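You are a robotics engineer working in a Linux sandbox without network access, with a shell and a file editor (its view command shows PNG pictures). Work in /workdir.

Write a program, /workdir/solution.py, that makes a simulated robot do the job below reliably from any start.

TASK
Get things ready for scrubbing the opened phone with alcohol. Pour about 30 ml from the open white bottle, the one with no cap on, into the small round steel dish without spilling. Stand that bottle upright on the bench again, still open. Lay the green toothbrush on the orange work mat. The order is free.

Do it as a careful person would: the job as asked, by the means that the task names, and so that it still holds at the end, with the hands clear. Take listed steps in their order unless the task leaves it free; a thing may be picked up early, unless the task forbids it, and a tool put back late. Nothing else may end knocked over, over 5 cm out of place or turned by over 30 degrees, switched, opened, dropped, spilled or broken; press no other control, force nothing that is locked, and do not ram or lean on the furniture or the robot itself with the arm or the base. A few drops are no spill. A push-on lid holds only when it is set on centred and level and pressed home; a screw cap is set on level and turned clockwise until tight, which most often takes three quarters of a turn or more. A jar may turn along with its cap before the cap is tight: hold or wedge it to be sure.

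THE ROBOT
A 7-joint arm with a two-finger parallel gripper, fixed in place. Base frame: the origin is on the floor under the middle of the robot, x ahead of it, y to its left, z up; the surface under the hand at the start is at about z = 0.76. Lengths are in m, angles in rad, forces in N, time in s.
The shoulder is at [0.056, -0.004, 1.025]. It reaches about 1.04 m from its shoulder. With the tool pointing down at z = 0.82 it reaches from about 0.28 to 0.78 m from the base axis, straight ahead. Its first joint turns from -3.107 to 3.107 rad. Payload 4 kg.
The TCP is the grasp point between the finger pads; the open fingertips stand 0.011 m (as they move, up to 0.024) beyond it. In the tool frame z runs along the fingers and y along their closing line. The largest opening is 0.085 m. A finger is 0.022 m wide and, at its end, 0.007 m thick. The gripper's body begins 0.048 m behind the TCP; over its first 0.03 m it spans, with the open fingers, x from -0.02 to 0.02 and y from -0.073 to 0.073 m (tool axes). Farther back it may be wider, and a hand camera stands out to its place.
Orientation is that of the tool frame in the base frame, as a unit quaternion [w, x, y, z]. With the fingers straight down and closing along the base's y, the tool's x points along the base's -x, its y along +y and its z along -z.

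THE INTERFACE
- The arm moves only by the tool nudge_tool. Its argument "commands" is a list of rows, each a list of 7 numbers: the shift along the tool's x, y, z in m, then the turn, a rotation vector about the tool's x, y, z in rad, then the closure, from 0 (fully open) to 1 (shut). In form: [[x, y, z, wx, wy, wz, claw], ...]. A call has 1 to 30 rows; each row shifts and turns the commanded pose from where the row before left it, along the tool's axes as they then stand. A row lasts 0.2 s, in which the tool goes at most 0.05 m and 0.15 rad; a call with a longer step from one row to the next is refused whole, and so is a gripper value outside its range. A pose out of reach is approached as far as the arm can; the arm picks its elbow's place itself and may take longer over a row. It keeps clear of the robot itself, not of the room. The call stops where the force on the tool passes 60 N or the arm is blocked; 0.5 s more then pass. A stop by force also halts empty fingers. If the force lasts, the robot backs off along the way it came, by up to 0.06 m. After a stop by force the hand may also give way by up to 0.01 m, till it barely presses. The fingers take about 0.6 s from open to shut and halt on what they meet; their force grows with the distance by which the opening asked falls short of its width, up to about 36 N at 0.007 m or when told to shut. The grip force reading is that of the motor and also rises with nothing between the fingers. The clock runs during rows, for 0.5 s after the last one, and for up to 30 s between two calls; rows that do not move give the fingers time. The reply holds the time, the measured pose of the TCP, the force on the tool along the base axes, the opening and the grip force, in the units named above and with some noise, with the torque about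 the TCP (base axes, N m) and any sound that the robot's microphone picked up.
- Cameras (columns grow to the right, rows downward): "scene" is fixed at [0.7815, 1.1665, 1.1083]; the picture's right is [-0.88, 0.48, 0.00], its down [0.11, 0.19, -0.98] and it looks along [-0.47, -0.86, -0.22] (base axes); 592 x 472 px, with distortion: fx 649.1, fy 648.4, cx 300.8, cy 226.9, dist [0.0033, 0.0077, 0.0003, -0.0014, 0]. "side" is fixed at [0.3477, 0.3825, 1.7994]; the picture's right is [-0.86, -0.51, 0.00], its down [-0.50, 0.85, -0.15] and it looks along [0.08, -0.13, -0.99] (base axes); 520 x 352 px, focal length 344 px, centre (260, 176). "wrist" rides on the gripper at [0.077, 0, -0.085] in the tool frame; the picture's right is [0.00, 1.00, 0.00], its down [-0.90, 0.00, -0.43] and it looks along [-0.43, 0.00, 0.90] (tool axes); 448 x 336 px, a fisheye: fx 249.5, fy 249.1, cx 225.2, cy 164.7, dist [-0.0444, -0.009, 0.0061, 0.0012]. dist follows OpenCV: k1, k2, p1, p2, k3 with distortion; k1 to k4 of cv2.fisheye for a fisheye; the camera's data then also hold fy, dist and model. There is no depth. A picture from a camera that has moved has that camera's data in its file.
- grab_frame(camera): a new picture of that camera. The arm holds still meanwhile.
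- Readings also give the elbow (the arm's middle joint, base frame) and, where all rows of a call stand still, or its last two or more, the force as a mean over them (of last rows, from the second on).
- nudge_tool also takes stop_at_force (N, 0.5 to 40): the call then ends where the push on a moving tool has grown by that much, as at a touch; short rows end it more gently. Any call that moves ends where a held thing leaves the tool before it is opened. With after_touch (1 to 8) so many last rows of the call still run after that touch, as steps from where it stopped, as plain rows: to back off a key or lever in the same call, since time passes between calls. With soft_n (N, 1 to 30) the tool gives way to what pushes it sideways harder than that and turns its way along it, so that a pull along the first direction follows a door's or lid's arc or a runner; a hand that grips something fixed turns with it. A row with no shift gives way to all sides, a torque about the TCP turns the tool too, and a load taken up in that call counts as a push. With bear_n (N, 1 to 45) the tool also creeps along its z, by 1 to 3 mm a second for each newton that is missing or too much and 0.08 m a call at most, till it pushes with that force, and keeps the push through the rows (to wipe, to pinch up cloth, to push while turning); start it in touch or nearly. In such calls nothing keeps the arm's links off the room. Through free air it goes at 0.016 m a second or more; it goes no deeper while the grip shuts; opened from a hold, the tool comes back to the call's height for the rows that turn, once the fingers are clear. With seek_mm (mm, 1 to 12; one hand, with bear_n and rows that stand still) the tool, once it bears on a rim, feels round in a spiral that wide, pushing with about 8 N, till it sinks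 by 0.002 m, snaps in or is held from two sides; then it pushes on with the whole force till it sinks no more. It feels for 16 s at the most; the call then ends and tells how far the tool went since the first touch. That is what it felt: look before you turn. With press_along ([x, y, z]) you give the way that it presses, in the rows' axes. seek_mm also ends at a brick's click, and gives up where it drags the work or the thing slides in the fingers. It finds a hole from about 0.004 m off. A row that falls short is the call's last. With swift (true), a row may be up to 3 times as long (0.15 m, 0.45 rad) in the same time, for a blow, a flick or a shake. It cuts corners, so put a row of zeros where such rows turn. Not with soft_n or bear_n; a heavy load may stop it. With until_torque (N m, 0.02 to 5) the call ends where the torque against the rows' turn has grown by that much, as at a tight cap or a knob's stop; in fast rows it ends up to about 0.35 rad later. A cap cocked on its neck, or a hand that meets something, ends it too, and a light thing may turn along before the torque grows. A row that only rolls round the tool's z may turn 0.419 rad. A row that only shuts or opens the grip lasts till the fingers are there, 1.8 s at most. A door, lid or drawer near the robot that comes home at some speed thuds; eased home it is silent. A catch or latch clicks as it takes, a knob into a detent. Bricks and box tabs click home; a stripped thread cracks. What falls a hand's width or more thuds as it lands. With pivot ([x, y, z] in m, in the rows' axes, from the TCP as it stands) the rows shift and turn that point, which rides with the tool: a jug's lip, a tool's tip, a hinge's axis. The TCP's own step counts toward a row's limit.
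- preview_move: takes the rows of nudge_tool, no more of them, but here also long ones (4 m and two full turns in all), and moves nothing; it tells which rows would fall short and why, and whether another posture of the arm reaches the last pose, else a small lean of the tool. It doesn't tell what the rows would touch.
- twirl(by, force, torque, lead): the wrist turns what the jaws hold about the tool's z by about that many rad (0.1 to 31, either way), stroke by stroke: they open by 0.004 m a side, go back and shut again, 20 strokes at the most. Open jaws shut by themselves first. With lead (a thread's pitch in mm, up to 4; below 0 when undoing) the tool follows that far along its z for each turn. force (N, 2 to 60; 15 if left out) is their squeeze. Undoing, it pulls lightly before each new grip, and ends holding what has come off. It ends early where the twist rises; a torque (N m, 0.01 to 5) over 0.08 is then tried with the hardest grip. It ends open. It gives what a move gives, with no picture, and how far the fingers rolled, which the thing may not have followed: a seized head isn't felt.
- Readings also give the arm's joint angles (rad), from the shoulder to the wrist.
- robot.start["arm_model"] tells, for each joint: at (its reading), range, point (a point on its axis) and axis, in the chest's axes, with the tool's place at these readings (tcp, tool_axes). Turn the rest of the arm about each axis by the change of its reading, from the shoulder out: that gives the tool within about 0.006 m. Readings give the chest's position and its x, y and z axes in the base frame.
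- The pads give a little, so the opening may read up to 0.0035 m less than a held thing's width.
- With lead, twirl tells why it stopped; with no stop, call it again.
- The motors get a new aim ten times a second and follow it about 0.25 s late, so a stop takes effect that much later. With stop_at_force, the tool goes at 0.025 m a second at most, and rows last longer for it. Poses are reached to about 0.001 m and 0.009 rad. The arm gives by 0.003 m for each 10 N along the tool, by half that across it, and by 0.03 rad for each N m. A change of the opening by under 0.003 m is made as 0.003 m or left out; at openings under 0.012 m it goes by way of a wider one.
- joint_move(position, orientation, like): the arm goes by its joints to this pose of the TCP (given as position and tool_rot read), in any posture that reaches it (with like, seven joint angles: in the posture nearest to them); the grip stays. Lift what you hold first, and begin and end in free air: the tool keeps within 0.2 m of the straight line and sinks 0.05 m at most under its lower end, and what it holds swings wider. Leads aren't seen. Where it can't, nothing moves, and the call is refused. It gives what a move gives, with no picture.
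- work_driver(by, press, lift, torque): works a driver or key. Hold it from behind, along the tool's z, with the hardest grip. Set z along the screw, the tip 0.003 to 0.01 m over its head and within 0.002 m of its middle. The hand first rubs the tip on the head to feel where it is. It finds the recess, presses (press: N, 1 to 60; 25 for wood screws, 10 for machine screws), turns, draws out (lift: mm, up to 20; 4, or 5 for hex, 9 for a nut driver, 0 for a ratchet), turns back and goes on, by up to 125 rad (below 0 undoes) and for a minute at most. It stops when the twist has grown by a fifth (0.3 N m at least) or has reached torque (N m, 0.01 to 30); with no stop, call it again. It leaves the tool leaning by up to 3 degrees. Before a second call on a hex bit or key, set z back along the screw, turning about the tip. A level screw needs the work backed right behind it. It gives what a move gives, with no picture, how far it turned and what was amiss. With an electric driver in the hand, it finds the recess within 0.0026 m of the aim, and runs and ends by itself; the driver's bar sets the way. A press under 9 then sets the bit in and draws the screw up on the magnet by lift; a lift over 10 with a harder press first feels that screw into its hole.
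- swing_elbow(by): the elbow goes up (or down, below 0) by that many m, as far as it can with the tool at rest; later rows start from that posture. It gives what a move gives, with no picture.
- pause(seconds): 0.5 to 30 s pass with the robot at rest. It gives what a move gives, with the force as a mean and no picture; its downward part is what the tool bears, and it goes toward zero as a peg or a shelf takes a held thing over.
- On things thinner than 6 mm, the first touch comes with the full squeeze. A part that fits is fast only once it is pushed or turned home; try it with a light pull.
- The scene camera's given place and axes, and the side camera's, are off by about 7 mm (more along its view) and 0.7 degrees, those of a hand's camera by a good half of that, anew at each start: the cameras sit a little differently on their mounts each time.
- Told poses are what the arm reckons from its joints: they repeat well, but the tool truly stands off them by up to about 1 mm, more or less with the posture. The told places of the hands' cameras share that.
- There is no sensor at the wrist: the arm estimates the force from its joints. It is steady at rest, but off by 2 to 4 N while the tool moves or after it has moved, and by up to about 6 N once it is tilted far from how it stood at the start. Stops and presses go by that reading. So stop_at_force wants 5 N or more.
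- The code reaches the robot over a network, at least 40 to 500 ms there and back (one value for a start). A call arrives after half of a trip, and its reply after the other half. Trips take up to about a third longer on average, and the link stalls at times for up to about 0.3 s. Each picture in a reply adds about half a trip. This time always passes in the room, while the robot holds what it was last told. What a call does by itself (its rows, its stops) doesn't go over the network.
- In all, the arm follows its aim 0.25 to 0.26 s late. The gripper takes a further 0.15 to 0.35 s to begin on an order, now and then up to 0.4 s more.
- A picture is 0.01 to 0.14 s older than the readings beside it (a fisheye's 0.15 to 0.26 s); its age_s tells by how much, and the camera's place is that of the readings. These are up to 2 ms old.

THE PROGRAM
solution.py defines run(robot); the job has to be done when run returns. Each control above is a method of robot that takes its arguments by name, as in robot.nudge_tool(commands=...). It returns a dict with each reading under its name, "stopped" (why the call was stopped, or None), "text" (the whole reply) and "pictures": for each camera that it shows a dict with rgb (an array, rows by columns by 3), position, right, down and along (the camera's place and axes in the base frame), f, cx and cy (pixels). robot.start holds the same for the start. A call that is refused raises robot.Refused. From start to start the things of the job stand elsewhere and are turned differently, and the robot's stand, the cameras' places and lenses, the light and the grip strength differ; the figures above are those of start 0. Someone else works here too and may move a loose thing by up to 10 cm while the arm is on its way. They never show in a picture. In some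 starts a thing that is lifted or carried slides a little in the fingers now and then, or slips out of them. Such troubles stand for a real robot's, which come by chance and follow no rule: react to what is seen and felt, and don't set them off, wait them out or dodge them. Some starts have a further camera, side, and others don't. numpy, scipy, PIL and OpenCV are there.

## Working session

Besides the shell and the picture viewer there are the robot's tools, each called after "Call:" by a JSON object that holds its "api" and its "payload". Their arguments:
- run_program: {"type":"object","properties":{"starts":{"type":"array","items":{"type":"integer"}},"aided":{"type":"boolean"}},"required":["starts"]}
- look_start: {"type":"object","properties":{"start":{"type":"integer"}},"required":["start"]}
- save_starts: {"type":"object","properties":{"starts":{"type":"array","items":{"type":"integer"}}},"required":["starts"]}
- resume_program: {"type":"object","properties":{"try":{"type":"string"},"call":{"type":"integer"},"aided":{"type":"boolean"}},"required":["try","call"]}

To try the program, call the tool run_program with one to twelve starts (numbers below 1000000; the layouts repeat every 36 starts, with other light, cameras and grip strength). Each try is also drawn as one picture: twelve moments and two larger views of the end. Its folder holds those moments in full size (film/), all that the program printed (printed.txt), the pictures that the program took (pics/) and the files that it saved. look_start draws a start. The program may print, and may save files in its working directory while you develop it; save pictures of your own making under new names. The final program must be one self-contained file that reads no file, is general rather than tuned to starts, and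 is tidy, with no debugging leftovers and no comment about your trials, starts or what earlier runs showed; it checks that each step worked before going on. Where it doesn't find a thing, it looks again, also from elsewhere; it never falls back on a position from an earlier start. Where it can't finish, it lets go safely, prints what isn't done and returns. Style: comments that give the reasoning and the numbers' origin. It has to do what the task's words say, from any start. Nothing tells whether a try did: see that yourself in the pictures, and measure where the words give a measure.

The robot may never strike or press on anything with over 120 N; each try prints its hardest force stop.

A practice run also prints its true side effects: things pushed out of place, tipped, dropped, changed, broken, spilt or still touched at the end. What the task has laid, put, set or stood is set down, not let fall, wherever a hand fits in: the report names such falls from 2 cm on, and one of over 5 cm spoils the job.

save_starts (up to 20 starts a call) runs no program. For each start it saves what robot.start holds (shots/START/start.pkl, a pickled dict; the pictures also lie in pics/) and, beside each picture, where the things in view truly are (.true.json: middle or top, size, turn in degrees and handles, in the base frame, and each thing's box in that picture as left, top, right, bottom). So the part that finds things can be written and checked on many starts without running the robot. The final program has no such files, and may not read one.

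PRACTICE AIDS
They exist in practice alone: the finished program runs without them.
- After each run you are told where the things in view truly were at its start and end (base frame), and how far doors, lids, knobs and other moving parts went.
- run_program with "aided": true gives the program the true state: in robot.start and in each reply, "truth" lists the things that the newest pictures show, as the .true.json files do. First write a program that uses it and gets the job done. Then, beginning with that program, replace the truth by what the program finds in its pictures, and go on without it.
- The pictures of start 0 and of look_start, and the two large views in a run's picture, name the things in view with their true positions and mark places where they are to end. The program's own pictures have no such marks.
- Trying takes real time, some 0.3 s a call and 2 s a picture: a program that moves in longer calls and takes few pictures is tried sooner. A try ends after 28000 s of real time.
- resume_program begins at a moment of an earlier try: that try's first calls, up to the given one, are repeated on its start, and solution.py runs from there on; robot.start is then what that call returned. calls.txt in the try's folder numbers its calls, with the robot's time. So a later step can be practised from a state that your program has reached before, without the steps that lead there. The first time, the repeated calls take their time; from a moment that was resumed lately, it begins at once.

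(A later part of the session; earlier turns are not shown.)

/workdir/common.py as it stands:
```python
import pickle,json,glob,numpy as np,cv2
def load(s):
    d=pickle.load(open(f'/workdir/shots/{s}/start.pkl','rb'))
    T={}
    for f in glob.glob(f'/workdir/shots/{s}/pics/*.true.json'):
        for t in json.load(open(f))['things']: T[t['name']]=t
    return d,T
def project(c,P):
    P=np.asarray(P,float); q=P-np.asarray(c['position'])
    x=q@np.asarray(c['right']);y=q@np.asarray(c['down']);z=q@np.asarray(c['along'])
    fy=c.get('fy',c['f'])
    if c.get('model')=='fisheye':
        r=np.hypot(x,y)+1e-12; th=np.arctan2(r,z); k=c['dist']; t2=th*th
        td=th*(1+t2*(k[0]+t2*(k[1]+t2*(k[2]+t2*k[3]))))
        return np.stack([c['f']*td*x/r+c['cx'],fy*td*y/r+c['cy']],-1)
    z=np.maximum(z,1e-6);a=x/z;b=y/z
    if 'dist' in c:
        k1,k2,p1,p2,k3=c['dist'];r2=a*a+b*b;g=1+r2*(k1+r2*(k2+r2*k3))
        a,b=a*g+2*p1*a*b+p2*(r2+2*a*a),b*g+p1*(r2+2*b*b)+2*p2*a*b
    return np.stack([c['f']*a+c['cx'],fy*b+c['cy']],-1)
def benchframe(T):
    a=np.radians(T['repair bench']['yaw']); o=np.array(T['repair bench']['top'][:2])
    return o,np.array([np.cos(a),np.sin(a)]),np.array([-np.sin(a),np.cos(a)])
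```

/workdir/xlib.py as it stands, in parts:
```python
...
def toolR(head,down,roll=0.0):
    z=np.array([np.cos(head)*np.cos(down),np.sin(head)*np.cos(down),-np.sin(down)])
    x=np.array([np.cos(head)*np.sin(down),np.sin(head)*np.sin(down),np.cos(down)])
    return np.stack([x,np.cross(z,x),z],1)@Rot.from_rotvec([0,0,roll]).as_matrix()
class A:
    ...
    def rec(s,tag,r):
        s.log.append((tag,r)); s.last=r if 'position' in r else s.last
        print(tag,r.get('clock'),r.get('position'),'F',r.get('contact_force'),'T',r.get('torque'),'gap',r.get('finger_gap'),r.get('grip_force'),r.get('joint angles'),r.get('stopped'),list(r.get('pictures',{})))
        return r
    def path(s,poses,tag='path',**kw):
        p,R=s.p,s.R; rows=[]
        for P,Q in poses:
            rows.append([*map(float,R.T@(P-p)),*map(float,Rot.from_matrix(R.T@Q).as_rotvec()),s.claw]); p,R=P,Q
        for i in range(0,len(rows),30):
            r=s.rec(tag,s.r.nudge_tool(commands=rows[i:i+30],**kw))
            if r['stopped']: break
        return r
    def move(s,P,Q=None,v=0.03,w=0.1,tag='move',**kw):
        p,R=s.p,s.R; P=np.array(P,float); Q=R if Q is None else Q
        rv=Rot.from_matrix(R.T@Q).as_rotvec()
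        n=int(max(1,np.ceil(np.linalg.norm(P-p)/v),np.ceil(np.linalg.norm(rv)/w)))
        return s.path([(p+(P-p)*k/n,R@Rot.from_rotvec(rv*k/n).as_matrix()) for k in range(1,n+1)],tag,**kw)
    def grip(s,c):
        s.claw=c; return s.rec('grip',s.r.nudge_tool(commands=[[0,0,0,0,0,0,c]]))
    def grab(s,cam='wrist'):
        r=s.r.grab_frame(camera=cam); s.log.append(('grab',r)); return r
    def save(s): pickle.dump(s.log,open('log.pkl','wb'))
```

Call:
{"api": "run_program", "payload": {"starts": [0], "aided": true}}

```text
start 0: the program ran to its end; ended at 26 s after 17 calls; force stops 0; side effects: none; picture: runs/003_start0/film.png
truly, at the start (base frame, m): alcohol refill bottle middle [0.597, 0.478, 0.817], turned 101.0 degrees; steel dish middle [0.516, 0.574, 0.771], turned 35.0 degrees; repair bench top [0.63, 0.572, 0.76], turned -45.0 degrees; cleaning toothbrush middle [0.409, 0.407, 0.766], turned -109.0 degrees; silicone work mat middle [0.285, 0.52, 0.761], turned -47.0 degrees; bath start button middle [0.614, -0.034, 0.81], slid to -0.0 (shut 0.0, open 0.002); small display middle [0.526, 0.112, 0.761], turned -44.0 degrees; bath lid middle [0.694, -0.064, 0.848], turned to -0.0 degrees (shut 0.0, open 100.0); large data plug middle [0.447, -0.1, 0.763], turned -45.0 degrees; booster button middle [0.479, -0.192, 0.784], slid to -0.0 (shut 0.0, open 0.002); small data plug middle [0.386, -0.161, 0.763], turned -45.0 degrees; ultrasonic bath middle [0.68, -0.051, 0.802], turned -135.0 degrees; heating plate dial middle [0.735, 0.107, 0.821], turned to 0.0 degrees (shut 0.0, open 180.0); battery booster middle [0.534, -0.201, 0.774], turned -135.0 degrees; black data lead middle [0.318, -0.031, 0.715]; button phone board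 middle [0.495, 0.273, 0.768], turned -51.0 degrees
truly, at the end (base frame, m): alcohol refill bottle middle [0.597, 0.478, 0.817], turned 101.0 degrees; steel dish middle [0.516, 0.574, 0.771], turned 35.0 degrees; repair bench top [0.63, 0.572, 0.76], turned -45.0 degrees; cleaning toothbrush middle [0.409, 0.407, 0.766], turned -109.0 degrees; silicone work mat middle [0.285, 0.52, 0.761], turned -47.0 degrees; syringe plunger middle [0.473, 0.334, 0.771], slid to 0.0 (shut 0.0, open 0.019); zoom knob middle [0.177, 0.525, 1.045], turned to 0.0 degrees (shut 0.0, open 270.0); foam gasket middle [0.461, 0.319, 0.76], turned -64.0 degrees; button phone housing middle [0.476, 0.282, 0.763], turned -62.0 degrees; button phone board middle [0.495, 0.273, 0.768], turned -51.0 degrees; charging board middle [0.338, 0.412, 0.763], turned -117.0 degrees; flux syringe middle [0.54, 0.367, 0.77], turned 27.0 degrees; plastic opening wedge middle [0.531, 0.399, 0.762], turned -57.0 degrees; microscope head middle [0.168, 0.596, 1.034], slid to -0.0003 (shut -0.02, open 0.02); small display middle [0.526, 0.112, 0.761], turned -44.0 degrees; phone main board middle [0.288, 0.505, 0.763], turned -28.0 degrees
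truly, parts that move: bath start button slides from 0 (shut) to 2 (open) mm: -0 at the start, -0 to -0 on the way, -0 at the end; bath lid turns from 0 (shut) to 100 (open) degrees: -0 at the start, -0 to -0 on the way, -0 at the end; booster button slides from 0 (shut) to 2 (open) mm: -0 at the start, -0 to -0 on the way, -0 at the end; heating plate dial turns from 0 (shut) to 180 (open) degrees: 0 at the start, 0 to 0 on the way, 0 at the end; zoom knob turns from 0 (shut) to 270 (open) degrees: 0 at the start, 0 to 0 on the way, 0 at the end; syringe plunger slides from 0 (shut) to 19 (open) mm: 0 at the start, 0 to 0 on the way, 0 at the end; microscope head slides from -20 (shut) to 20 (open) mm: -0.3 at the start, -0.3 to -0.3 on the way, -0.3 at the end
eel dish', 'centre': [0.516, 0.574, 0.771], 'size': [0.068, 0.066, 0.023], 'yaw': 35.0, 'tilt': 0, 'foot_top_z': [0.76, 0.783]}, {'name': 'repair bench', 'top': [0.63, 0.572, 0.76], 'size': [1.318, 0.79], 'yaw': -45.0}, {'name': 'cleaning toothbrush', 'centre': [0.409, 0.407, 0.766], 'size': [0.185, 0.016, 0.01], 'yaw': -109.0, 'tilt': 1, 'foot_top_z': [0.76, 0.772]}, {'name': 'silicone work mat', 'centre': [0.285, 0.52, 0.761], 'size': [0.257, 0.207, 0.002], 'yaw': -47.0, 'tilt': 0, 'foot_top_z': [0.76, 0.762]}, {'name': 'syringe plunger', 'centre': [0.473, 0.334, 0.771], 'moves': 'slides', 'axis': [0.89, 0.45, -0.01], 'now': 0.0, 'shut_open': [0.0, 0.019]}, {'name': 'zoom knob', 'centre': [0.177, 0.525, 1.045], 'handles': [[0.18, 0.522, 1.045]], 'moves': 'turns', 'axis': [0.71, -0.71, 0.0], 'pivot': [0.168, 0.534, 1.045], 'now': 0.0, 'shut_open': [0.0, 270.0]}, {'name': 'foam gasket', 'centre': [0.461, 0.319, 0.76], 'size': [0.019, 0.008, 0.001], 'yaw': -64.0, 'tilt': 0, 'foot_top_z': [0.76, 0.761]}, {'name':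 'button phone housing', 'centre': [0.476, 0.282, 0.763], 'size': [0.05, 0.13, 0.006], 'yaw': -62.0, 'tilt': 0, 'foot_top_z': [0.76, 0.767]}, {'name': 'button phone board', 'centre': [0.495, 0.273, 0.768], 'size': [0.052, 0.126, 0.004], 'yaw': -51.0, 'tilt': 0, 'foot_top_z': [0.766, 0.77]}, {'name': 'charging board', 'centre': [0.338, 0.412, 0.763], 'size': [0.044, 0.019, 0.002], 'yaw': -117.0, 'tilt': 0, 'foot_top_z': [0.762, 0.764]}, {'name': 'flux syringe', 'centre': [0.54, 0.367, 0.77], 'size': [0.12, 0.029, 0.021], 'yaw': 27.0, 'tilt': 1, 'foot_top_z': [0.759, 0.781]}, {'name': 'plastic opening wedge', 'centre': [0.531, 0.399, 0.762], 'size': [0.029, 0.07, 0.004], 'yaw': -57.0, 'tilt': 0, 'foot_top_z': [0.76, 0.764]}, {'name': 'microscope head', 'centre': [0.168, 0.596, 1.034], 'moves': 'slides', 'axis': [0.0, 0.0, 1.0], 'now': -0.0003, 'shut_open': [-0.02, 0.02]}, {'name': 'small display', 'centre': [0.526, 0.112, 0.761], 'size': [0.048, 0.063, 0.003], 'yaw': -44.0, 'tilt': 0, 'foot_top_z': [0.76, 0.763]}, {'name': 'phone main board', 'centre': [0.288, 0.505, 0.763], 'size': [0.07, 0.049, 0.002], 'yaw': -28.0, 'tilt': 0, 'foot_top_z': [0.762, 0.764]}]
pause 22.6 [0.368, 0.2822, 1.0542] F [-0.3, -1.4, 0.2] T [0.33, 0.07, -0.19] gap 0.0 28.5 [0.079, 1.117, -2.086, 1.534, 1.126, 2.049, 3.061] None []
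pause 25.3 [0.368, 0.2822, 1.0542] F [-0.2, -1.3, 0.2] T [0.31, 0.08, -0.19] gap 0.0 29.1 [0.079, 1.117, -2.086, 1.534, 1.126, 2.049, 3.061] None []
```

```bash
cd /workdir; ls runs/003_start0 runs/003_start0/*/; cut -c1-330 runs/003_start0/printed.txt; cat runs/003_start0/calls.txt | cut -c1-200
```

```text
runs/003_start0:
calls.txt
film
film.png
log.pkl
pics
printed.txt
solution.py

runs/003_start0/film/:
00_0s.png
01_6s.png
02_6s.png
03_11s.png
04_11s.png
05_18s.png
06_18s.png
07_25s.png
08_25s.png
09_26s.png
10_26s.png
11_26s.png

runs/003_start0/pics/:
000_scene.json
000_scene.png
000_side.json
000_side.png
000_wrist.json
000_wrist.png
001_side.json
001_side.png
021_scene.json
021_scene.png
[{'name': 'alcohol refill bottle', 'centre': [0.597, 0.478, 0.817], 'size': [0.054, 0.054, 0.115], 'yaw': 101.0, 'tilt': 0, 'foot_top_z': [0.76, 0.875]}, {'name': 'steel dish', 'centre': [0.516, 0.574, 0.771], 'size': [0.068, 0.066, 0.023], 'yaw': 35.0, 'tilt': 0, 'foot_top_z': [0.76, 0.783]}, {'name': 'repair bench', 'top': [0.
taken
['stopped', 'text', 'taken', 'truth', 'pictures']
move 3.2 [0.3733, 0.2787, 1.0657] F [0.0, -0.6, 0.3] T [0.05, 0.03, 0.06] gap 0.0853 0.1 [-0.072, 0.688, -1.52, 1.457, 0.689, 1.628, 2.478] None []
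clock: 3.2
position: [0.3733, 0.2787, 1.0657]
tool_rot: [0.0, -0.354, 0.935, -0.001]
contact_force: [0.0, -0.6, 0.3]
torque: [0.05, 0.03, 0.06]
finger_gap: 0.0853
grip_force: 0.1
joint angles: [-0.072, 0.688, -1.52, 1.457, 0.689, 1.628, 2.478]
elbow: [0.3209, -0.03, 1.3541]
joints allow a turn about the tool's z of: [6.109, -0.873]
chest position: [-0.0001, -0.0, 1.0248]
chest axes: [[1.0, 0.0, 0.0], [0.0, 1.0, 0.0], [0.0, 0.0, 1.0]]
['stopped', 'text', 'clock', 'position', 'tool_rot', 'contact_force', 'torque', 'finger_gap', 'grip_force', 'joint angles', 'elbow', "joints allow a turn about the tool's z of", 'chest position', 'chest axes', 'truth', 'pictures']
move 6.1 [0.3708, 0.2781, 1.0646] F [-0.6, -1.2, 0.8] T [0.0, -0.27, -0.03] gap 0.0853 0.1 [0.061, 1.093, -2.066, 1.475, 1.084, 2.051, 3.063] None []
move 7.2 [0.3696, 0.2785, 1.0653] F [-1.2, -0.9, 0.1] T [-0.05, -0.36, 0.0] gap 0.0853 0.0 [0.063, 1.091, -2.065, 1.477, 1.082, 2.049, 3.06] None []
move 8.2 [0.369, 0.2788, 1.0641] F [-0.7, -0.8, -0.4] T [-0.13, -0.23, 0.06] gap 0.0853 0.0 [0.059, 1.093, -2.07, 1.489, 1.084, 2.042, 3.061] None []
move 9.2 [0.369, 0.2789, 1.0642] F [-0.6, -0.8, -0.5] T [-0.14, -0.22, 0.07] gap 0.0853 0.0 [0.059, 1.093, -2.07, 1.487, 1.084, 2.042, 3.061] None []
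move 10.2 [0.3688, 0.2789, 1.0631] F [0.4, -2.5, -0.7] T [0.12, -0.09, 0.11] gap 0.0853 0.0 [0.059, 1.096, -2.072, 1.491, 1.086, 2.042, 3.068] None []
move 11.2 [0.3682, 0.2808, 1.0613] F [0.5, -0.3, -0.1] T [-0.09, 0.0, -0.03] gap 0.0853 0.1 [0.073, 1.101, -2.075, 1.496, 1.1, 2.053, 3.063] None []
move 12.2 [0.3685, 0.2812, 1.0599] F [-1.2, -1.4, -1.6] T [0.07, -0.25, -0.03] gap 0.0853 0.1 [0.068, 1.103, -2.079, 1.508, 1.103, 2.044, 3.058] None []
move 13.2 [0.3686, 0.282, 1.0579] F [-2.6, -2.3, -1.0] T [0.29, -0.36, 0.03] gap 0.0853 0.0 [0.073, 1.105, -2.073, 1.513, 1.11, 2.044, 3.063] None []
grip 15.1 [0.3686, 0.282, 1.0579] F [-2.6, -2.4, -0.9] T [0.3, -0.37, 0.02] gap 0.0 29.0 [0.073, 1.105, -2.073, 1.513, 1.11, 2.044, 3.063] None []
[{'name': 'alcohol refill bottle', 'centre': [0.597, 0.478, 0.817], 'size': [0.054, 0.054, 0.115], 'yaw': 101.0, 'tilt': 0, 'foot_top_z': [0.76, 0.875]}, {'name': 'steel dish', 'centre': [0.516, 0.574, 0.771], 'size': [0.068, 0.066, 0.023], 'yaw': 35.0, 'tilt': 0, 'foot_top_z': [0.76, 0.783]}, {'name': 'repair bench', 'top': [0.
pause 17.8 [0.3686, 0.282, 1.0579] F [-2.6, -2.2, -0.9] T [0.28, -0.35, 0.02] gap 0.0 29.2 [0.073, 1.105, -2.073, 1.513, 1.11, 2.044, 3.063] None []
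move 18.8 [0.3684, 0.2833, 1.0572] F [-1.0, -1.3, 0.9] T [0.16, -0.04, -0.04] gap 0.0 28.6 [0.079, 1.103, -2.07, 1.517, 1.115, 2.044, 3.068] None []
move 19.8 [0.3678, 0.2821, 1.0542] F [-0.3, -1.4, 0.2] T [0.32, 0.06, -0.19] gap 0.0 28.7 [0.079, 1.117, -2.087, 1.536, 1.126, 2.049, 3.061] None []
[{'name': 'alcohol refill bottle', 'centre': [0.597, 0.478, 0.817], 'size': [0.054, 0.054, 0.115], 'yaw': 101.0, 'tilt': 0, 'foot_top_z': [0.76, 0.875]}, {'name': 'steel dish', 'centre': [0.516, 0.574, 0.771], 'size': [0.068, 0.066, 0.023], 'yaw': 35.0, 'tilt': 0, 'foot_top_z': [0.76, 0.783]}, {'name': 'repair bench', 'top': [0.
pause 22.6 [0.368, 0.2822, 1.0542] F [-0.3, -1.4, 0.2] T [0.33, 0.07, -0.19] gap 0.0 28.5 [0.079, 1.117, -2.086, 1.534, 1.126, 2.049, 3.061] None []
pause 25.3 [0.368, 0.2822, 1.0542] F [-0.2, -1.3, 0.2] T [0.31, 0.08, -0.19] gap 0.0 29.1 [0.079, 1.117, -2.086, 1.534, 1.126, 2.049, 3.061] None []
1 0.2 s grab_frame
2 3.2 s nudge_tool
3 6.1 s nudge_tool
4 7.2 s nudge_tool
5 8.2 s nudge_tool
6 9.2 s nudge_tool
7 10.2 s nudge_tool
8 11.2 s nudge_tool
9 12.2 s nudge_tool
10 13.2 s nudge_tool
11 15.1 s nudge_tool
12 17.8 s pause
13 18.8 s nudge_tool
14 19.8 s nudge_tool
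15 22.6 s pause
16 25.3 s pause
17 25.6 s grab_frame
```

View /workdir/runs/003_start0/film.png

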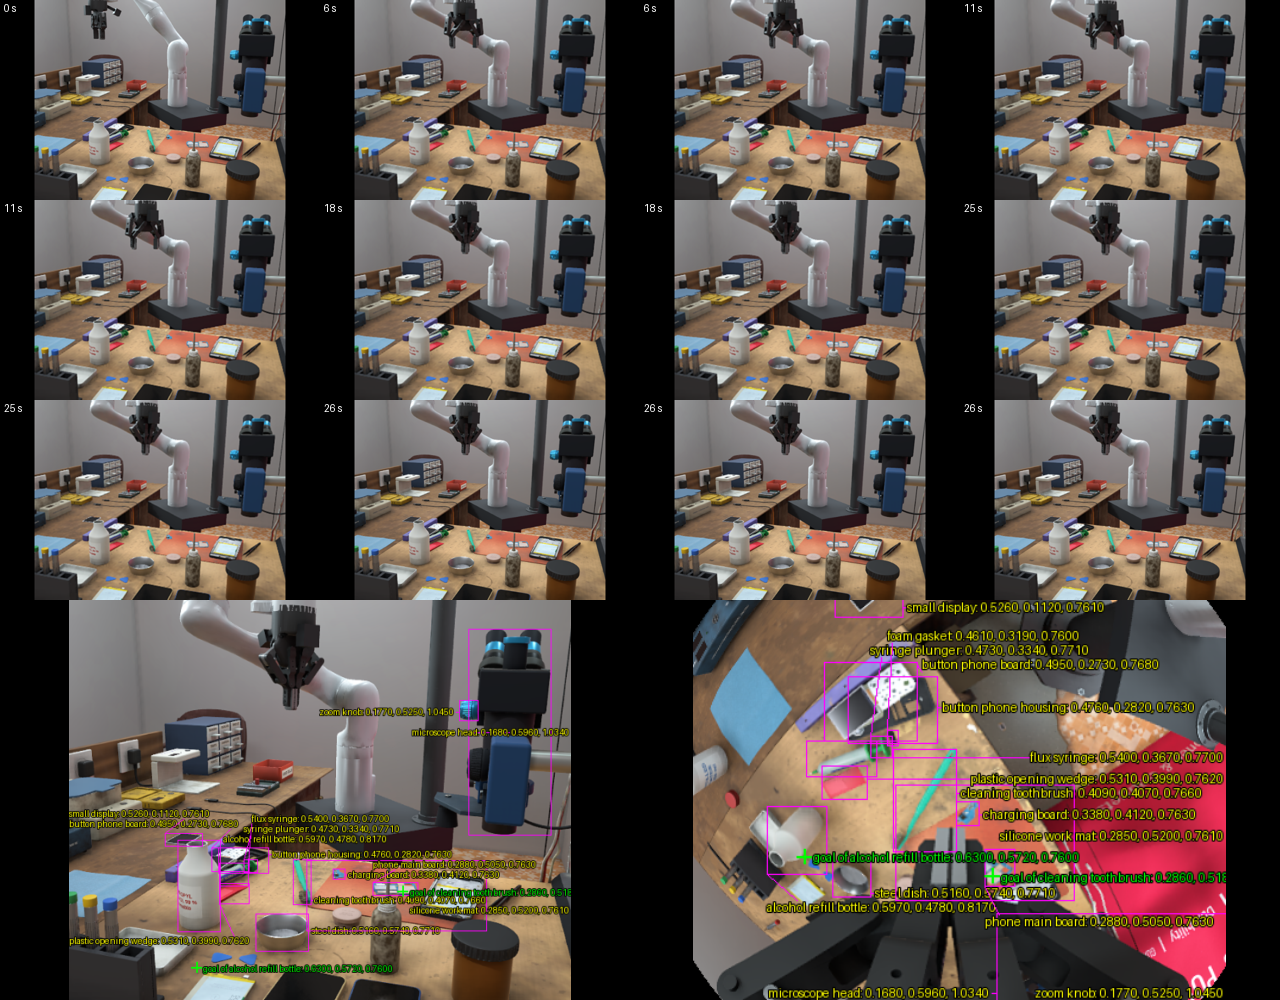

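```bash
cd /workdir; cat >> xlib.py <<'E'
class Kin:
    def __init__(s,start):
        m=start['arm_model']; s.at=np.array(m['at']); s.rng=np.array(m['range'])
        C=np.array(start['chest axes']).T; c=np.array(start['chest position'])
        s.pt=np.array(m['point'])@C.T+c; s.ax=np.array(m['axis'])@C.T; s.ax/=np.linalg.norm(s.ax,axis=1)[:,None]
        s.tcp=C@np.array(m['tcp'])+c; s.R0=Rot.from_matrix(C@np.array(m['tool_axes']).T).as_matrix()
    def fk(s,q):
        Rs=Rot.from_rotvec(s.ax*(np.array(q)-s.at)[:,None]).as_matrix()
        R=np.eye(3);t=np.zeros(3);P=[];Ax=[]
        for i in range(7):
            P.append(R@s.pt[i]+t);Ax.append(R@s.ax[i])
            t=t+R@(s.pt[i]-Rs[i]@s.pt[i]);R=R@Rs[i]
        return R@s.tcp+t,R@s.R0,np.array(P),np.array(Ax)
    def ik(s,p,R,q0,rest=None,it=60):
        q=np.array(q0,float)
        for _ in range(it):
            pp,RR,P,Ax=s.fk(q)
            e=np.r_[p-pp,0.3*Rot.from_matrix(R@RR.T).as_rotvec()]
            J=np.vstack([np.cross(Ax,pp-P).T,0.3*Ax.T])
            Ji=J.T@np.linalg.inv(J@J.T+1e-4*np.eye(6))
            dq=Ji@e
            if rest is not None:
                g=np.zeros(7);g[2]=-0.5*q[2]; dq+=(np.eye(7)-np.linalg.pinv(J)@J)@g
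            dq*=min(1,0.4/np.abs(dq).max())
            q=np.clip(q+dq,s.rng[:,0],s.rng[:,1])
            if np.abs(dq).max()<1e-4:break
        return q,np.linalg.norm(e)
def Rquat(R):
    q=Rot.from_matrix(R).as_quat(); return [float(q[3]),*map(float,q[:3])]
E
cat > t_k.py <<'E'
from common import *
from xlib import *
np.set_printoptions(precision=3,suppress=True,linewidth=150)
for s in range(40):
    d,T=load(s); print(s,d['joint angles'],d['elbow'])
d,T=load(0);k=Kin(d)
for tag,r in pickle.load(open('runs/003_start0/log.pkl','rb'))[1:4]:
    print(k.fk(r['joint angles'])[0]-r['position'])
p,R,P,Ax=k.fk(np.zeros(7));print(p,R,P,Ax,sep='\n')
print(k.ik(np.array([.5,.3,1.0]),toolR(.6,1.0),[.6,.5,0,1.5,0,.8,-1.5],1))
E
python3 t_k.py
```

```text
0 [-0.794, 0.656, -1.587, 1.461, 0.661, 1.667, 2.421] [0.228, -0.188, 1.3619]
1 [0.459, 0.237, -0.199, 1.367, 0.047, 1.543, 2.487] [0.1499, 0.0379, 1.434]
2 [-0.742, 0.703, -1.627, 1.499, 0.707, 1.662, 2.316] [0.2491, -0.189, 1.3502]
3 [0.564, 0.473, -0.159, 1.276, 0.073, 1.398, 2.424] [0.2237, 0.0971, 1.4001]
4 [0.745, 0.456, 0.024, 1.241, -0.01, 1.445, 2.423] [0.2001, 0.122, 1.4029]
5 [0.333, 0.503, 0.763, 1.4, -0.347, 1.374, -2.705] [0.258, 0.0611, 1.391]
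6 [0.328, 0.475, 0.637, 1.395, -0.279, 1.361, -2.827] [0.247, 0.0571, 1.3969]
7 [-2.265, -0.346, -1.41, 1.573, -0.342, 1.623, -2.295] [0.1469, 0.121, 1.4179]
8 [1.473, 0.347, -0.016, 1.435, 0.005, 1.36, 1.653] [0.0791, 0.1419, 1.4201]
9 [-0.241, 0.525, -0.883, 1.417, 0.407, 1.388, 2.492] [0.2589, -0.0571, 1.391]
10 [-0.574, 0.398, -1.108, 1.548, 0.36, 1.415, 2.587] [0.1882, -0.0928, 1.4149]
11 [1.536, 0.15, 0.002, 1.189, 0.0, 1.803, 1.606] [0.0679, 0.0631, 1.4411]
12 [-0.396, 0.347, -1.025, 1.559, 0.3, 1.405, 2.489] [0.1842, -0.061, 1.422]
13 [1.164, 0.295, -0.031, 1.401, 0.009, 1.445, 1.948] [0.1132, 0.1101, 1.427]
14 [0.869, 0.325, 0.019, 1.37, -0.005, 1.447, 2.292] [0.151, 0.0991, 1.4239]
15 [0.876, 0.286, -0.016, 1.578, 0.005, 1.278, 2.248] [0.14, 0.088, 1.4279]
16 [1.562, 0.145, 0.002, 1.58, 0.0, 1.415, 1.58] [0.0658, 0.0609, 1.4411]
17 [-0.75, 0.724, -1.639, 1.506, 0.717, 1.662, 2.313] [0.2522, -0.1959, 1.3439]
18 [0.658, 0.307, -0.138, 1.525, 0.044, 1.312, 2.339] [0.1631, 0.0731, 1.4261]
19 [1.121, 0.293, -0.024, 1.426, 0.007, 1.422, 1.998] [0.1179, 0.1071, 1.428]
20 [0.894, 0.251, 0.037, 1.393, -0.01, 1.497, 2.285] [0.13, 0.079, 1.4319]
21 [0.654, 0.454, -0.059, 1.234, 0.026, 1.454, 2.431] [0.2089, 0.108, 1.4032]
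22 [1.093, 0.283, -0.007, 1.401, 0.002, 1.457, 2.042] [0.1191, 0.102, 1.429]
23 [0.929, 0.318, -0.213, 1.541, 0.068, 1.29, 1.991] [0.1421, 0.1009, 1.425]
24 [-0.527, 0.45, -1.267, 1.375, 0.429, 1.618, 2.454] [0.209, -0.098, 1.406]
25 [1.511, 0.354, -0.028, 1.491, 0.01, 1.297, 1.602] [0.074, 0.145, 1.419]
26 [-0.569, 0.545, -0.97, 1.592, 0.466, 1.255, 2.658] [0.235, -0.122, 1.3879]
27 [1.543, 0.152, 0.002, 1.189, 0.0, 1.801, 1.6] [0.067, 0.063, 1.4411]
28 [1.384, 0.279, -0.054, 1.447, 0.016, 1.415, 1.702] [0.0871, 0.1129, 1.429]
29 [-0.414, 0.442, -1.072, 1.623, 0.398, 1.316, 2.423] [0.2169, -0.078, 1.408]
30 [-0.225, 0.288, -0.759, 1.358, 0.197, 1.571, 2.627] [0.1711, -0.033, 1.4291]
31 [0.175, 0.257, -0.473, 1.374, 0.115, 1.539, 2.505] [0.1641, 0.0122, 1.4319]
32 [1.529, 0.166, -0.108, 1.171, 0.017, 1.803, 1.511] [0.068, 0.0681, 1.4401]
33 [0.496, 0.461, -0.195, 1.281, 0.087, 1.407, 2.457] [0.2258, 0.084, 1.402]
34 [-0.026, 0.204, -0.681, 1.503, 0.127, 1.478, 2.487] [0.141, -0.0092, 1.4381]
35 [0.272, 0.468, -0.426, 1.18, 0.188, 1.532, 2.478] [0.2419, 0.0449, 1.401]
36 [1.499, 0.164, -0.024, 1.709, 0.003, 1.269, 1.618] [0.07, 0.0678, 1.44]
37 [1.134, 0.185, 0.007, 1.419, 0.0, 1.536, 2.014] [0.098, 0.068, 1.438]
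38 [2.086, -0.761, 1.363, 1.518, 0.756, 1.749, 2.51] [0.21, -0.2428, 1.334]
39 [0.763, 0.243, -0.005, 1.377, 0.002, 1.522, 2.375] [0.1372, 0.0662, 1.4331]
[-0.001  0.     0.   ]
[ 0. -0. -0.]
[-0.     0.    -0.001]
[0.06  0.001 2.069]
[[-1.     0.001  0.   ]
 [-0.001 -1.     0.   ]
 [ 0.     0.     1.   ]]
[[ 0.06   0.     0.896]
 [ 0.06  -0.005  1.025]
 [ 0.06  -0.012  1.235]
 [ 0.06  -0.005  1.446]
 [ 0.06   0.001  1.654]
 [ 0.06   0.001  1.76 ]
 [ 0.06   0.001  1.927]]
[[ 0.  0.  1.]
 [-0.  1.  0.]
 [-0.  0. -1.]
 [-0.  1. -0.]
 [ 0. -0. -1.]
 [-0.  1. -0.]
 [-0. -0. -1.]]
(array([ 0.593,  0.246, -0.   ,  1.905, -0.008,  0.42 ,  0.013]), np.float64(1.1816631248499436e-09))
```

```bash
cd /workdir; cat > x1.py <<'E'
def run(robot):
    a=A(robot); k=Kin(robot.start)
    try:
        T={t['name']:t for t in robot.start['truth']}
        B=np.array(T['alcohol refill bottle']['centre']); D=np.array(T['steel dish']['centre'])
        head=np.arctan2(B[1],B[0]-.06); h=np.array([np.cos(head),np.sin(head),0])
        P=B-0.3*h+[0,0,.22]; R=toolR(head,np.radians(65))
        q,e=k.ik(P,R,[head,.3,0,1.7,0,.7,0],1); print(q,e)
        a.rec('jm',robot.joint_move(position=P.tolist(),orientation=Rquat(R),like=q.tolist())); a.grab()
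        a.move(B-0.12*h+[0,0,.2],toolR(head,np.radians(65))); a.grab()
        a.move(B-0.035*h+[0,0,.10],toolR(head,np.radians(65))); a.grab()
        g=np.radians(35); R=toolR(head,g)
        G=np.array([B[0],B[1],0.76+0.05])
        a.move(G-0.08*R[:,2]+[0,0,.08],R); a.grab()
        a.move(G-0.08*R[:,2],R); a.grab()
        r=a.move(G,R,v=0.015); a.grab()
        r=a.grip(1.0); a.grab()
        a.rec('pause',robot.pause(seconds=2))
        r=a.move(G+[0,0,.05],R,v=0.01); 
        a.rec('pause',robot.pause(seconds=2))
        a.rec('pause',robot.pause(seconds=2))
        a.grab('scene'); r=a.grab(); print(r['truth'])
    finally:
        a.save()
E
cat xlib.py x1.py > solution.py
```

```text
(no output)
```

Call:
{"api": "run_program", "payload": {"starts": [0], "aided": true}}

```text
start 0: the program ran to its end; ended at 35 s after 20 calls; force stops 0; side effects: alcohol refill is still touched; picture: runs/004_start0/film.png
truly, at the start (base frame, m): alcohol refill bottle middle [0.597, 0.478, 0.817], turned 101.0 degrees; steel dish middle [0.516, 0.574, 0.771], turned 35.0 degrees; repair bench top [0.63, 0.572, 0.76], turned -45.0 degrees; cleaning toothbrush middle [0.409, 0.407, 0.766], turned -109.0 degrees; silicone work mat middle [0.285, 0.52, 0.761], turned -47.0 degrees; bath start button middle [0.614, -0.034, 0.81], slid to -0.0 (shut 0.0, open 0.002); small display middle [0.526, 0.112, 0.761], turned -44.0 degrees; bath lid middle [0.694, -0.064, 0.848], turned to -0.0 degrees (shut 0.0, open 100.0); large data plug middle [0.447, -0.1, 0.763], turned -45.0 degrees; booster button middle [0.479, -0.192, 0.784], slid to -0.0 (shut 0.0, open 0.002); small data plug middle [0.386, -0.161, 0.763], turned -45.0 degrees; ultrasonic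 bath middle [0.68, -0.051, 0.802], turned -135.0 degrees; heating plate dial middle [0.735, 0.107, 0.821], turned to 0.0 degrees (shut 0.0, open 180.0); battery booster middle [0.534, -0.201, 0.774], turned -135.0 degrees; black data lead middle [0.318, -0.031, 0.715]; button phone board middle [0.495, 0.273, 0.768], turned -51.0 degrees
truly, at the end (base frame, m): alcohol refill bottle middle [0.597, 0.477, 0.867], turned 101.0 degrees; steel dish middle [0.516, 0.574, 0.771], turned 35.0 degrees; repair bench top [0.63, 0.572, 0.76], turned -45.0 degrees; cleaning toothbrush middle [0.409, 0.407, 0.766], turned -109.0 degrees; silicone work mat middle [0.285, 0.52, 0.761], turned -47.0 degrees; plastic opening wedge middle [0.531, 0.399, 0.762], turned -57.0 degrees; parts tray middle [0.682, 0.534, 0.767], turned -45.0 degrees; opening pick middle [0.599, 0.581, 0.761], turned 65.0 degrees; opening pick middle [0.571, 0.602, 0.761], turned -5.0 degrees; flux syringe middle [0.54, 0.367, 0.77], turned 27.0 degrees; star screwdriver middle [0.726, 0.622, 0.822], turned -45.0 degrees; flat screwdriver middle [0.743, 0.605, 0.822], turned -45.0 degrees; three-wing screwdriver middle [0.76, 0.588, 0.822], turned -45.0 degrees; screwdriver rack middle [0.735, 0.615, 0.794], turned -45.0 degrees; bottle cap middle [0.785, 0.474, 0.766], turned -45.0 degrees; syringe plunger middle [0.473, 0.334, 0.771], slid to 0.0 (shut 0.0, open 0.019)
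truly, parts that move: bath start button slides from 0 (shut) to 2 (open) mm: -0 at the start, -0 to -0 on the way, -0 at the end; bath lid turns from 0 (shut) to 100 (open) degrees: -0 at the start, -0 to -0 on the way, -0 at the end; booster button slides from 0 (shut) to 2 (open) mm: -0 at the start, -0 to -0 on the way, -0 at the end; heating plate dial turns from 0 (shut) to 180 (open) degrees: 0 at the start, 0 to 0 on the way, 0 at the end; syringe plunger slides from 0 (shut) to 19 (open) mm: 0 at the start, 0 to 0 on the way, 0 at the end; zoom knob turns from 0 (shut) to 270 (open) degrees: 0 at the start, 0 to 0 on the way, 0 at the end; microscope head slides from -20 (shut) to 20 (open) mm: -0.3 at the start, -0.3 to -0.3 on the way, -0.3 at the end
0.136, 1.805, 0.141, -0.452, -0.209] None []
pause 34.1 [0.5964, 0.4774, 0.8599] F [-2.9, -2.7, -1.6] T [0.51, -0.23, -0.11] gap 0.053 35.3 [0.815, 0.826, 0.136, 1.805, 0.141, -0.452, -0.209] None []
[{'name': 'alcohol refill bottle', 'centre': [0.597, 0.477, 0.867], 'size': [0.054, 0.054, 0.115], 'yaw': 101.0, 'tilt': 1, 'foot_top_z': [0.81, 0.925]}, {'name': 'steel dish', 'centre': [0.516, 0.574, 0.771], 'size': [0.068, 0.066, 0.023], 'yaw': 35.0, 'tilt': 0, 'foot_top_z': [0.76, 0.783]}, {'name': 'repair bench', 'top': [0.63, 0.572, 0.76], 'size': [1.318, 0.79], 'yaw': -45.0}, {'name': 'cleaning toothbrush', 'centre': [0.409, 0.407, 0.766], 'size': [0.185, 0.016, 0.01], 'yaw': -109.0, 'tilt': 1, 'foot_top_z': [0.76, 0.772]}, {'name': 'silicone work mat', 'centre': [0.285, 0.52, 0.761], 'size': [0.257, 0.207, 0.002], 'yaw': -47.0, 'tilt': 0, 'foot_top_z': [0.76, 0.762]}, {'name': 'plastic opening wedge', 'centre': [0.531, 0.399, 0.762], 'size': [0.029, 0.07, 0.004], 'yaw': -57.0, 'tilt': 0, 'foot_top_z': [0.76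, 0.764]}, {'name': 'parts tray', 'centre': [0.682, 0.534, 0.767], 'size': [0.1, 0.075, 0.014], 'yaw': -45.0, 'tilt': 0, 'foot_top_z': [0.76, 0.774]}, {'name': 'opening pick', 'centre': [0.599, 0.581, 0.761], 'size': [0.022, 0.024, 0.001], 'yaw': 65.0, 'tilt': 0, 'foot_top_z': [0.76, 0.761]}, {'name': 'opening pick', 'centre': [0.571, 0.602, 0.761], 'size': [0.022, 0.024, 0.001], 'yaw': -5.0, 'tilt': 0, 'foot_top_z': [0.76, 0.761]}, {'name': 'flux syringe', 'centre': [0.54, 0.367, 0.77], 'size': [0.12, 0.029, 0.021], 'yaw': 27.0, 'tilt': 1, 'foot_top_z': [0.759, 0.781]}, {'name': 'star screwdriver', 'centre': [0.726, 0.622, 0.822], 'size': [0.014, 0.013, 0.112], 'yaw': -45.0, 'tilt': 178, 'foot_top_z': [0.766, 0.878]}, {'name': 'flat screwdriver', 'centre': [0.743, 0.605, 0.822], 'size': [0.014, 0.013, 0.112], 'yaw': -45.0, 'tilt': 178, 'foot_top_z': [0.766, 0.878]}, {'name': 'three-wing screwdriver', 'centre': [0.76, 0.588, 0.822], 'size': [0.014, 0.013, 0.112], 'yaw': -45.0, 'tilt': 178, 'foot_top_z': [0.766, 0.878]}, {'name': 'screwdriver rack', 'centre': [0.735, 0.615, 0.794], 'size': [0.108, 0.05, 0.068], 'yaw': -45.0, 'tilt': 0, 'foot_top_z': [0.76, 0.828]}, {'name': 'bottle cap', 'centre': [0.785, 0.474, 0.766], 'size': [0.035, 0.034, 0.013], 'yaw': -45.0, 'tilt': 0, 'foot_top_z': [0.76, 0.773]}, {'name': 'syringe plunger', 'centre': [0.473, 0.334, 0.771], 'moves': 'slides', 'axis': [0.89, 0.45, -0.01], 'now': 0.0, 'shut_open': [0.0, 0.019]}]
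```

```bash
cd /workdir; cut -c1-230 runs/004_start0/printed.txt; cat > t_pics.py <<'E'
import sys,glob,cv2,numpy as np
# run cam cols scale [from to step]
run,cam,cols,sc=sys.argv[1],sys.argv[2],int(sys.argv[3]),float(sys.argv[4])
fs=sorted(glob.glob(glob.glob(f'/workdir/runs/{run}*')[0]+f'/pics/*_{cam}.png'))
if len(sys.argv)>5:
    if ',' in sys.argv[5]: fs=[fs[int(i)] for i in sys.argv[5].split(',') if i]
    else: fs=fs[slice(*map(int,sys.argv[5:]))]
ims=[]
for f in fs:
    im=cv2.imread(f); im=cv2.resize(im,None,fx=sc,fy=sc,interpolation=cv2.INTER_CUBIC if sc>1 else cv2.INTER_AREA)
    cv2.putText(im,f.split('/')[-1][:3],(5,22),0,0.7,(0,255,255),2); ims.append(im)
while len(ims)%cols: ims.append(np.zeros_like(ims[0]))
cv2.imwrite('/workdir/v/a.png',np.vstack([np.hstack(ims[i:i+cols]) for i in range(0,len(ims),cols)]))
E
python3 t_pics.py 004 wrist 3 1.4
```

```text
[ 7.21724259e-01  2.38848636e-03 -2.48511390e-04  1.98778981e+00
 -3.14350458e-03  7.15081568e-01  7.05873274e-03] 1.2426433885206223e-10
jm 7.8 [0.3726, 0.2793, 1.0368] F [-1.0, -1.1, 0.1] T [0.05, -0.29, 0.11] gap 0.0853 0.1 [0.469, 0.01, -0.255, 1.979, 0.002, 0.716, 0.0] None []
move 10.4 [0.5075, 0.3976, 1.0174] F [-0.2, -1.2, -0.1] T [0.05, 0.0, 0.04] gap 0.0853 0.0 [0.574, 0.442, -0.223, 1.492, 0.15, 0.791, -0.113] None []
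move 13.4 [0.5714, 0.455, 0.917] F [-4.0, -2.7, -0.7] T [0.42, -0.44, -0.08] gap 0.0853 0.1 [0.627, 0.723, -0.178, 1.337, 0.197, 0.656, -0.136] None []
move 16.6 [0.5477, 0.434, 0.9359] F [-3.9, -4.5, 0.2] T [0.62, -0.39, -0.07] gap 0.0853 0.1 [0.831, 0.576, 0.152, 1.998, 0.187, -0.398, -0.225] None []
move 18.4 [0.5483, 0.4346, 0.856] F [-1.9, -1.8, -2.2] T [0.49, -0.34, -0.12] gap 0.0853 0.1 [0.846, 0.766, 0.173, 2.03, 0.12, -0.616, -0.197] None []
move 20.7 [0.5976, 0.4776, 0.8096] F [-1.0, -2.3, 1.3] T [0.2, 0.05, 0.06] gap 0.0853 0.1 [0.826, 0.937, 0.154, 1.794, 0.119, -0.55, -0.211] None []
grip 23.1 [0.5972, 0.4779, 0.81] F [-2.9, -3.7, -0.3] T [0.33, -0.39, 0.11] gap 0.053 35.7 [0.827, 0.935, 0.155, 1.794, 0.124, -0.545, -0.206] None []
pause 26.3 [0.5972, 0.4779, 0.81] F [-3.0, -3.6, -0.4] T [0.31, -0.41, 0.11] gap 0.053 36.1 [0.827, 0.935, 0.155, 1.794, 0.124, -0.545, -0.206] None []
move 28.3 [0.5964, 0.4773, 0.8604] F [-2.8, -2.9, -1.6] T [0.52, -0.23, -0.09] gap 0.053 35.5 [0.815, 0.826, 0.136, 1.805, 0.141, -0.452, -0.209] None []
pause 31.3 [0.5964, 0.4774, 0.8599] F [-2.9, -2.9, -1.6] T [0.53, -0.24, -0.09] gap 0.053 35.2 [0.815, 0.826, 0.136, 1.805, 0.141, -0.452, -0.209] None []
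pause 34.1 [0.5964, 0.4774, 0.8599] F [-2.9, -2.7, -1.6] T [0.51, -0.23, -0.11] gap 0.053 35.3 [0.815, 0.826, 0.136, 1.805, 0.141, -0.452, -0.209] None []
[{'name': 'alcohol refill bottle', 'centre': [0.597, 0.477, 0.867], 'size': [0.054, 0.054, 0.115], 'yaw': 101.0, 'tilt': 1, 'foot_top_z': [0.81, 0.925]}, {'name': 'steel dish', 'centre': [0.516, 0.574, 0.771], 'size': [0.068, 0.06
```

View /workdir/v/a.png

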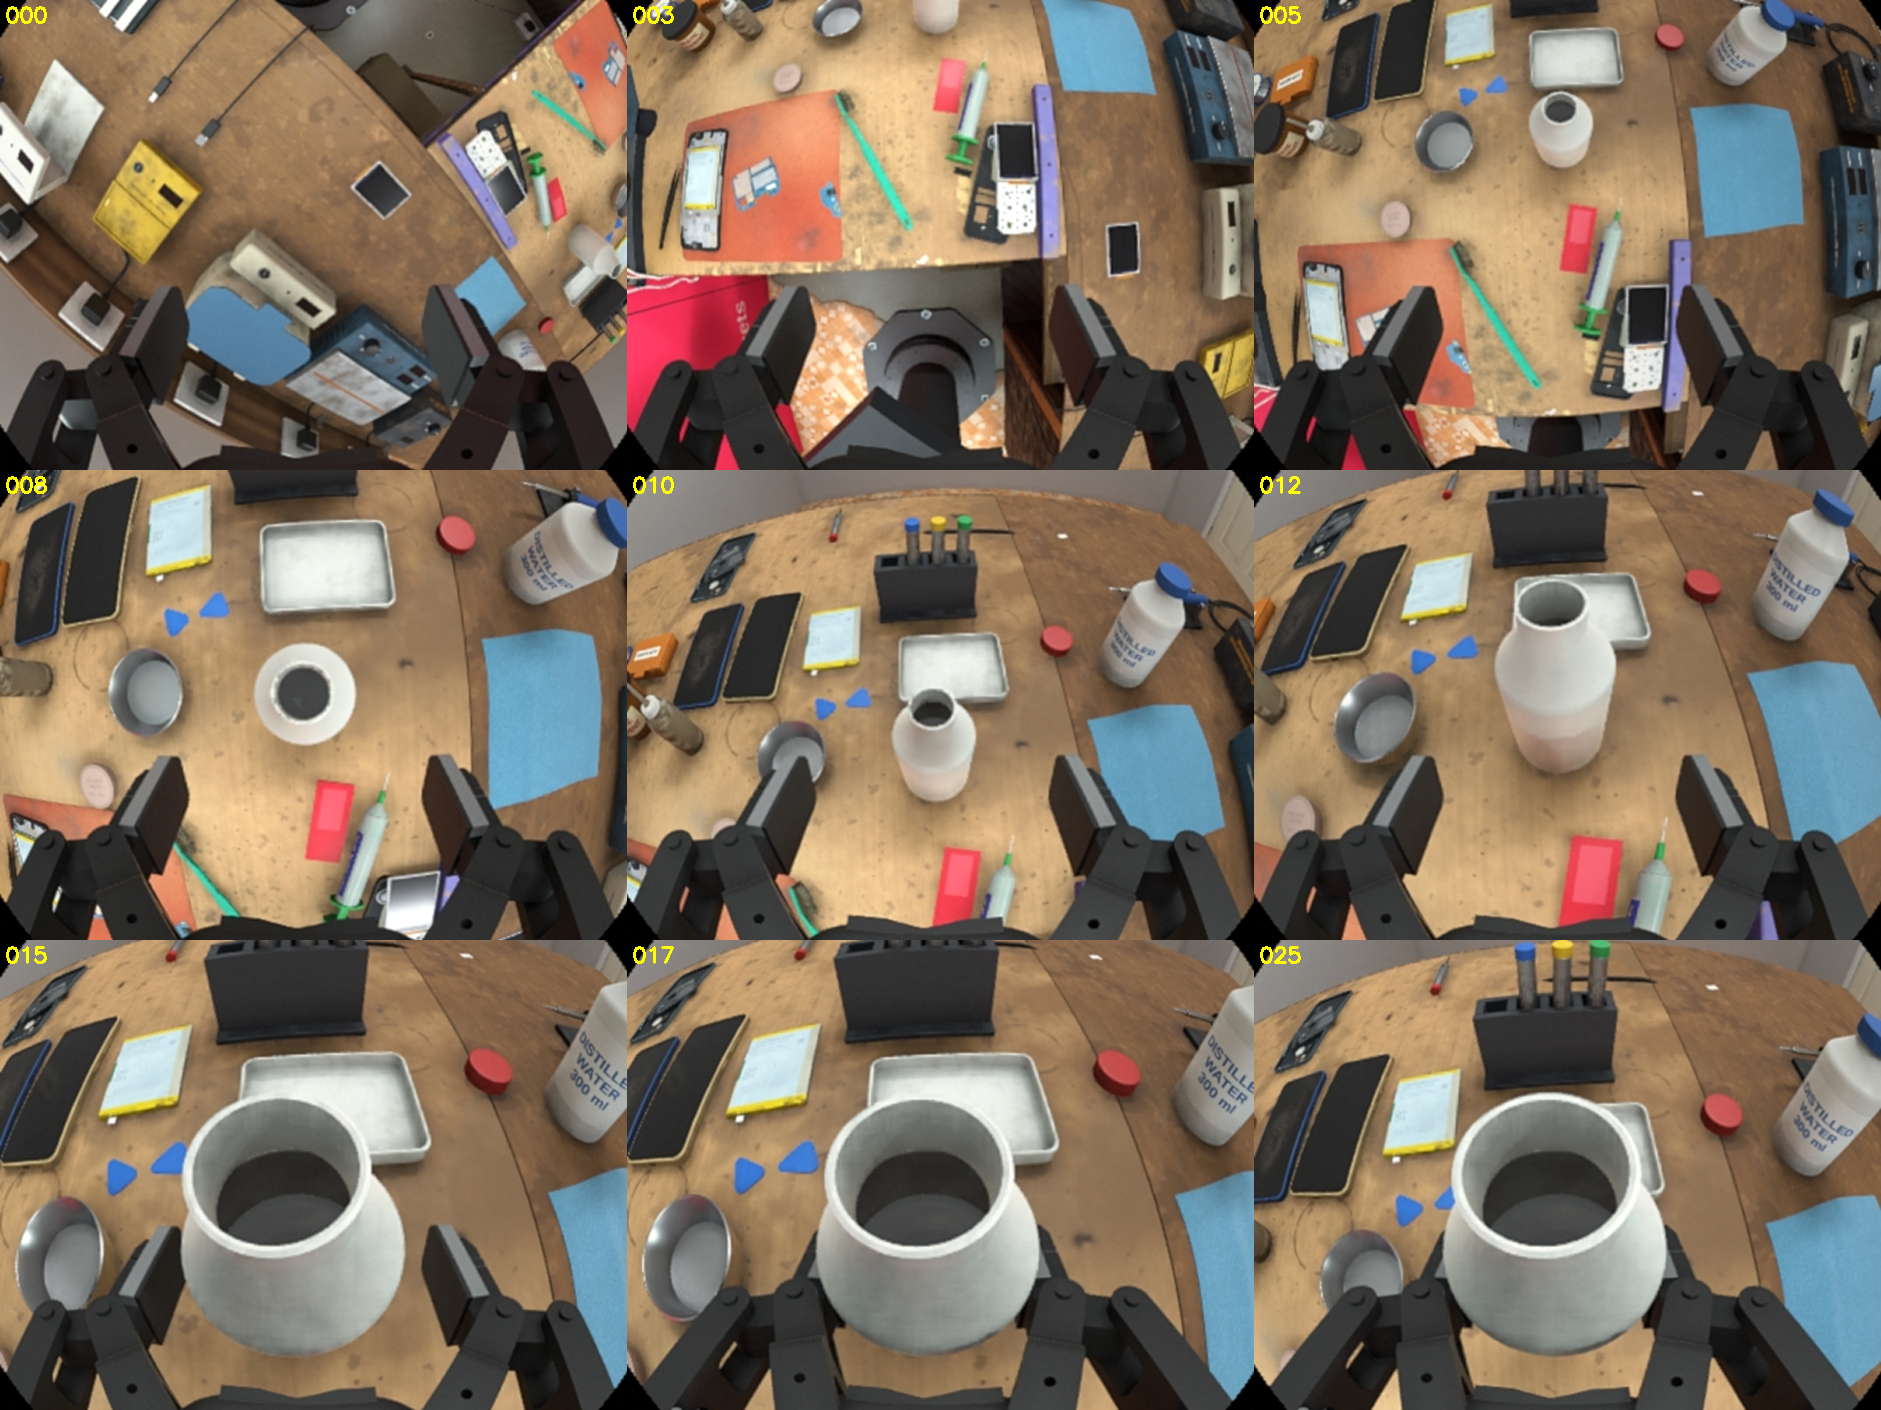

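```bash
cd /workdir; cat > x1.py <<'E'
def run(robot):
    a=A(robot); a.claw=1.0
    try:
        B=np.array([0.597,0.477,0.867]); D=np.array([0.516,0.574,0.771])
        a.rec('p',robot.pause(seconds=0.5))
        p0,R0=a.p,a.R
        mouth=R0.T@(np.array([B[0],B[1],0.925])-p0); up=R0.T@[0,0,1]
        head=np.arctan2(R0[1,2],R0[0,2]); Rb=toolR(head,np.radians(35))
        def pose(th):
            c=(np.cos(th)-np.sin(np.radians(35))**2)/np.cos(np.radians(35))**2
            R=Rb@Rot.from_rotvec([0,0,-np.arccos(np.clip(c,-1,1))]).as_matrix()
            ax=R@up; d=np.array([ax[0],ax[1],0]); d=d/np.linalg.norm(d) if th>0.1 else -Rb[:,1]
            dn=d*np.cos(th)-np.array([0,0,np.sin(th)])
            z=max(0.76+0.025+0.115*np.cos(th)+0.014*np.sin(th),0.783+0.025)
            L=np.array([D[0],D[1],z])-0.008*d
            return L-0.013*dn-R@mouth,R
        a.move(pose(0)[0]+[0,0,.02],pose(0)[1],v=0.015); a.grab()
        last=0
        for deg in [30,50,60,65,70,74,78,82,85,88,91]:
            n=max(2,int((deg-last)/2.5))
            a.path([pose(np.radians(last+(deg-last)*(i+1)/n)) for i in range(n)],f'tilt{deg}'); last=deg
            r=a.grab(); 
            if deg>=70:
                a.rec('p',robot.pause(seconds=2)); r=a.grab()
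            if deg in(78,85,91): a.grab('scene')
            print([t for t in r['truth'] if t['name'][:4] in('alco','stee')])
        a.path([pose(np.radians(d)) for d in np.arange(88,-1,-4)]); a.grab(); a.grab('scene'); a.grab('side')
    finally:
        a.save()
E
cat xlib.py x1.py > solution.py
```

```text
(no output)
```

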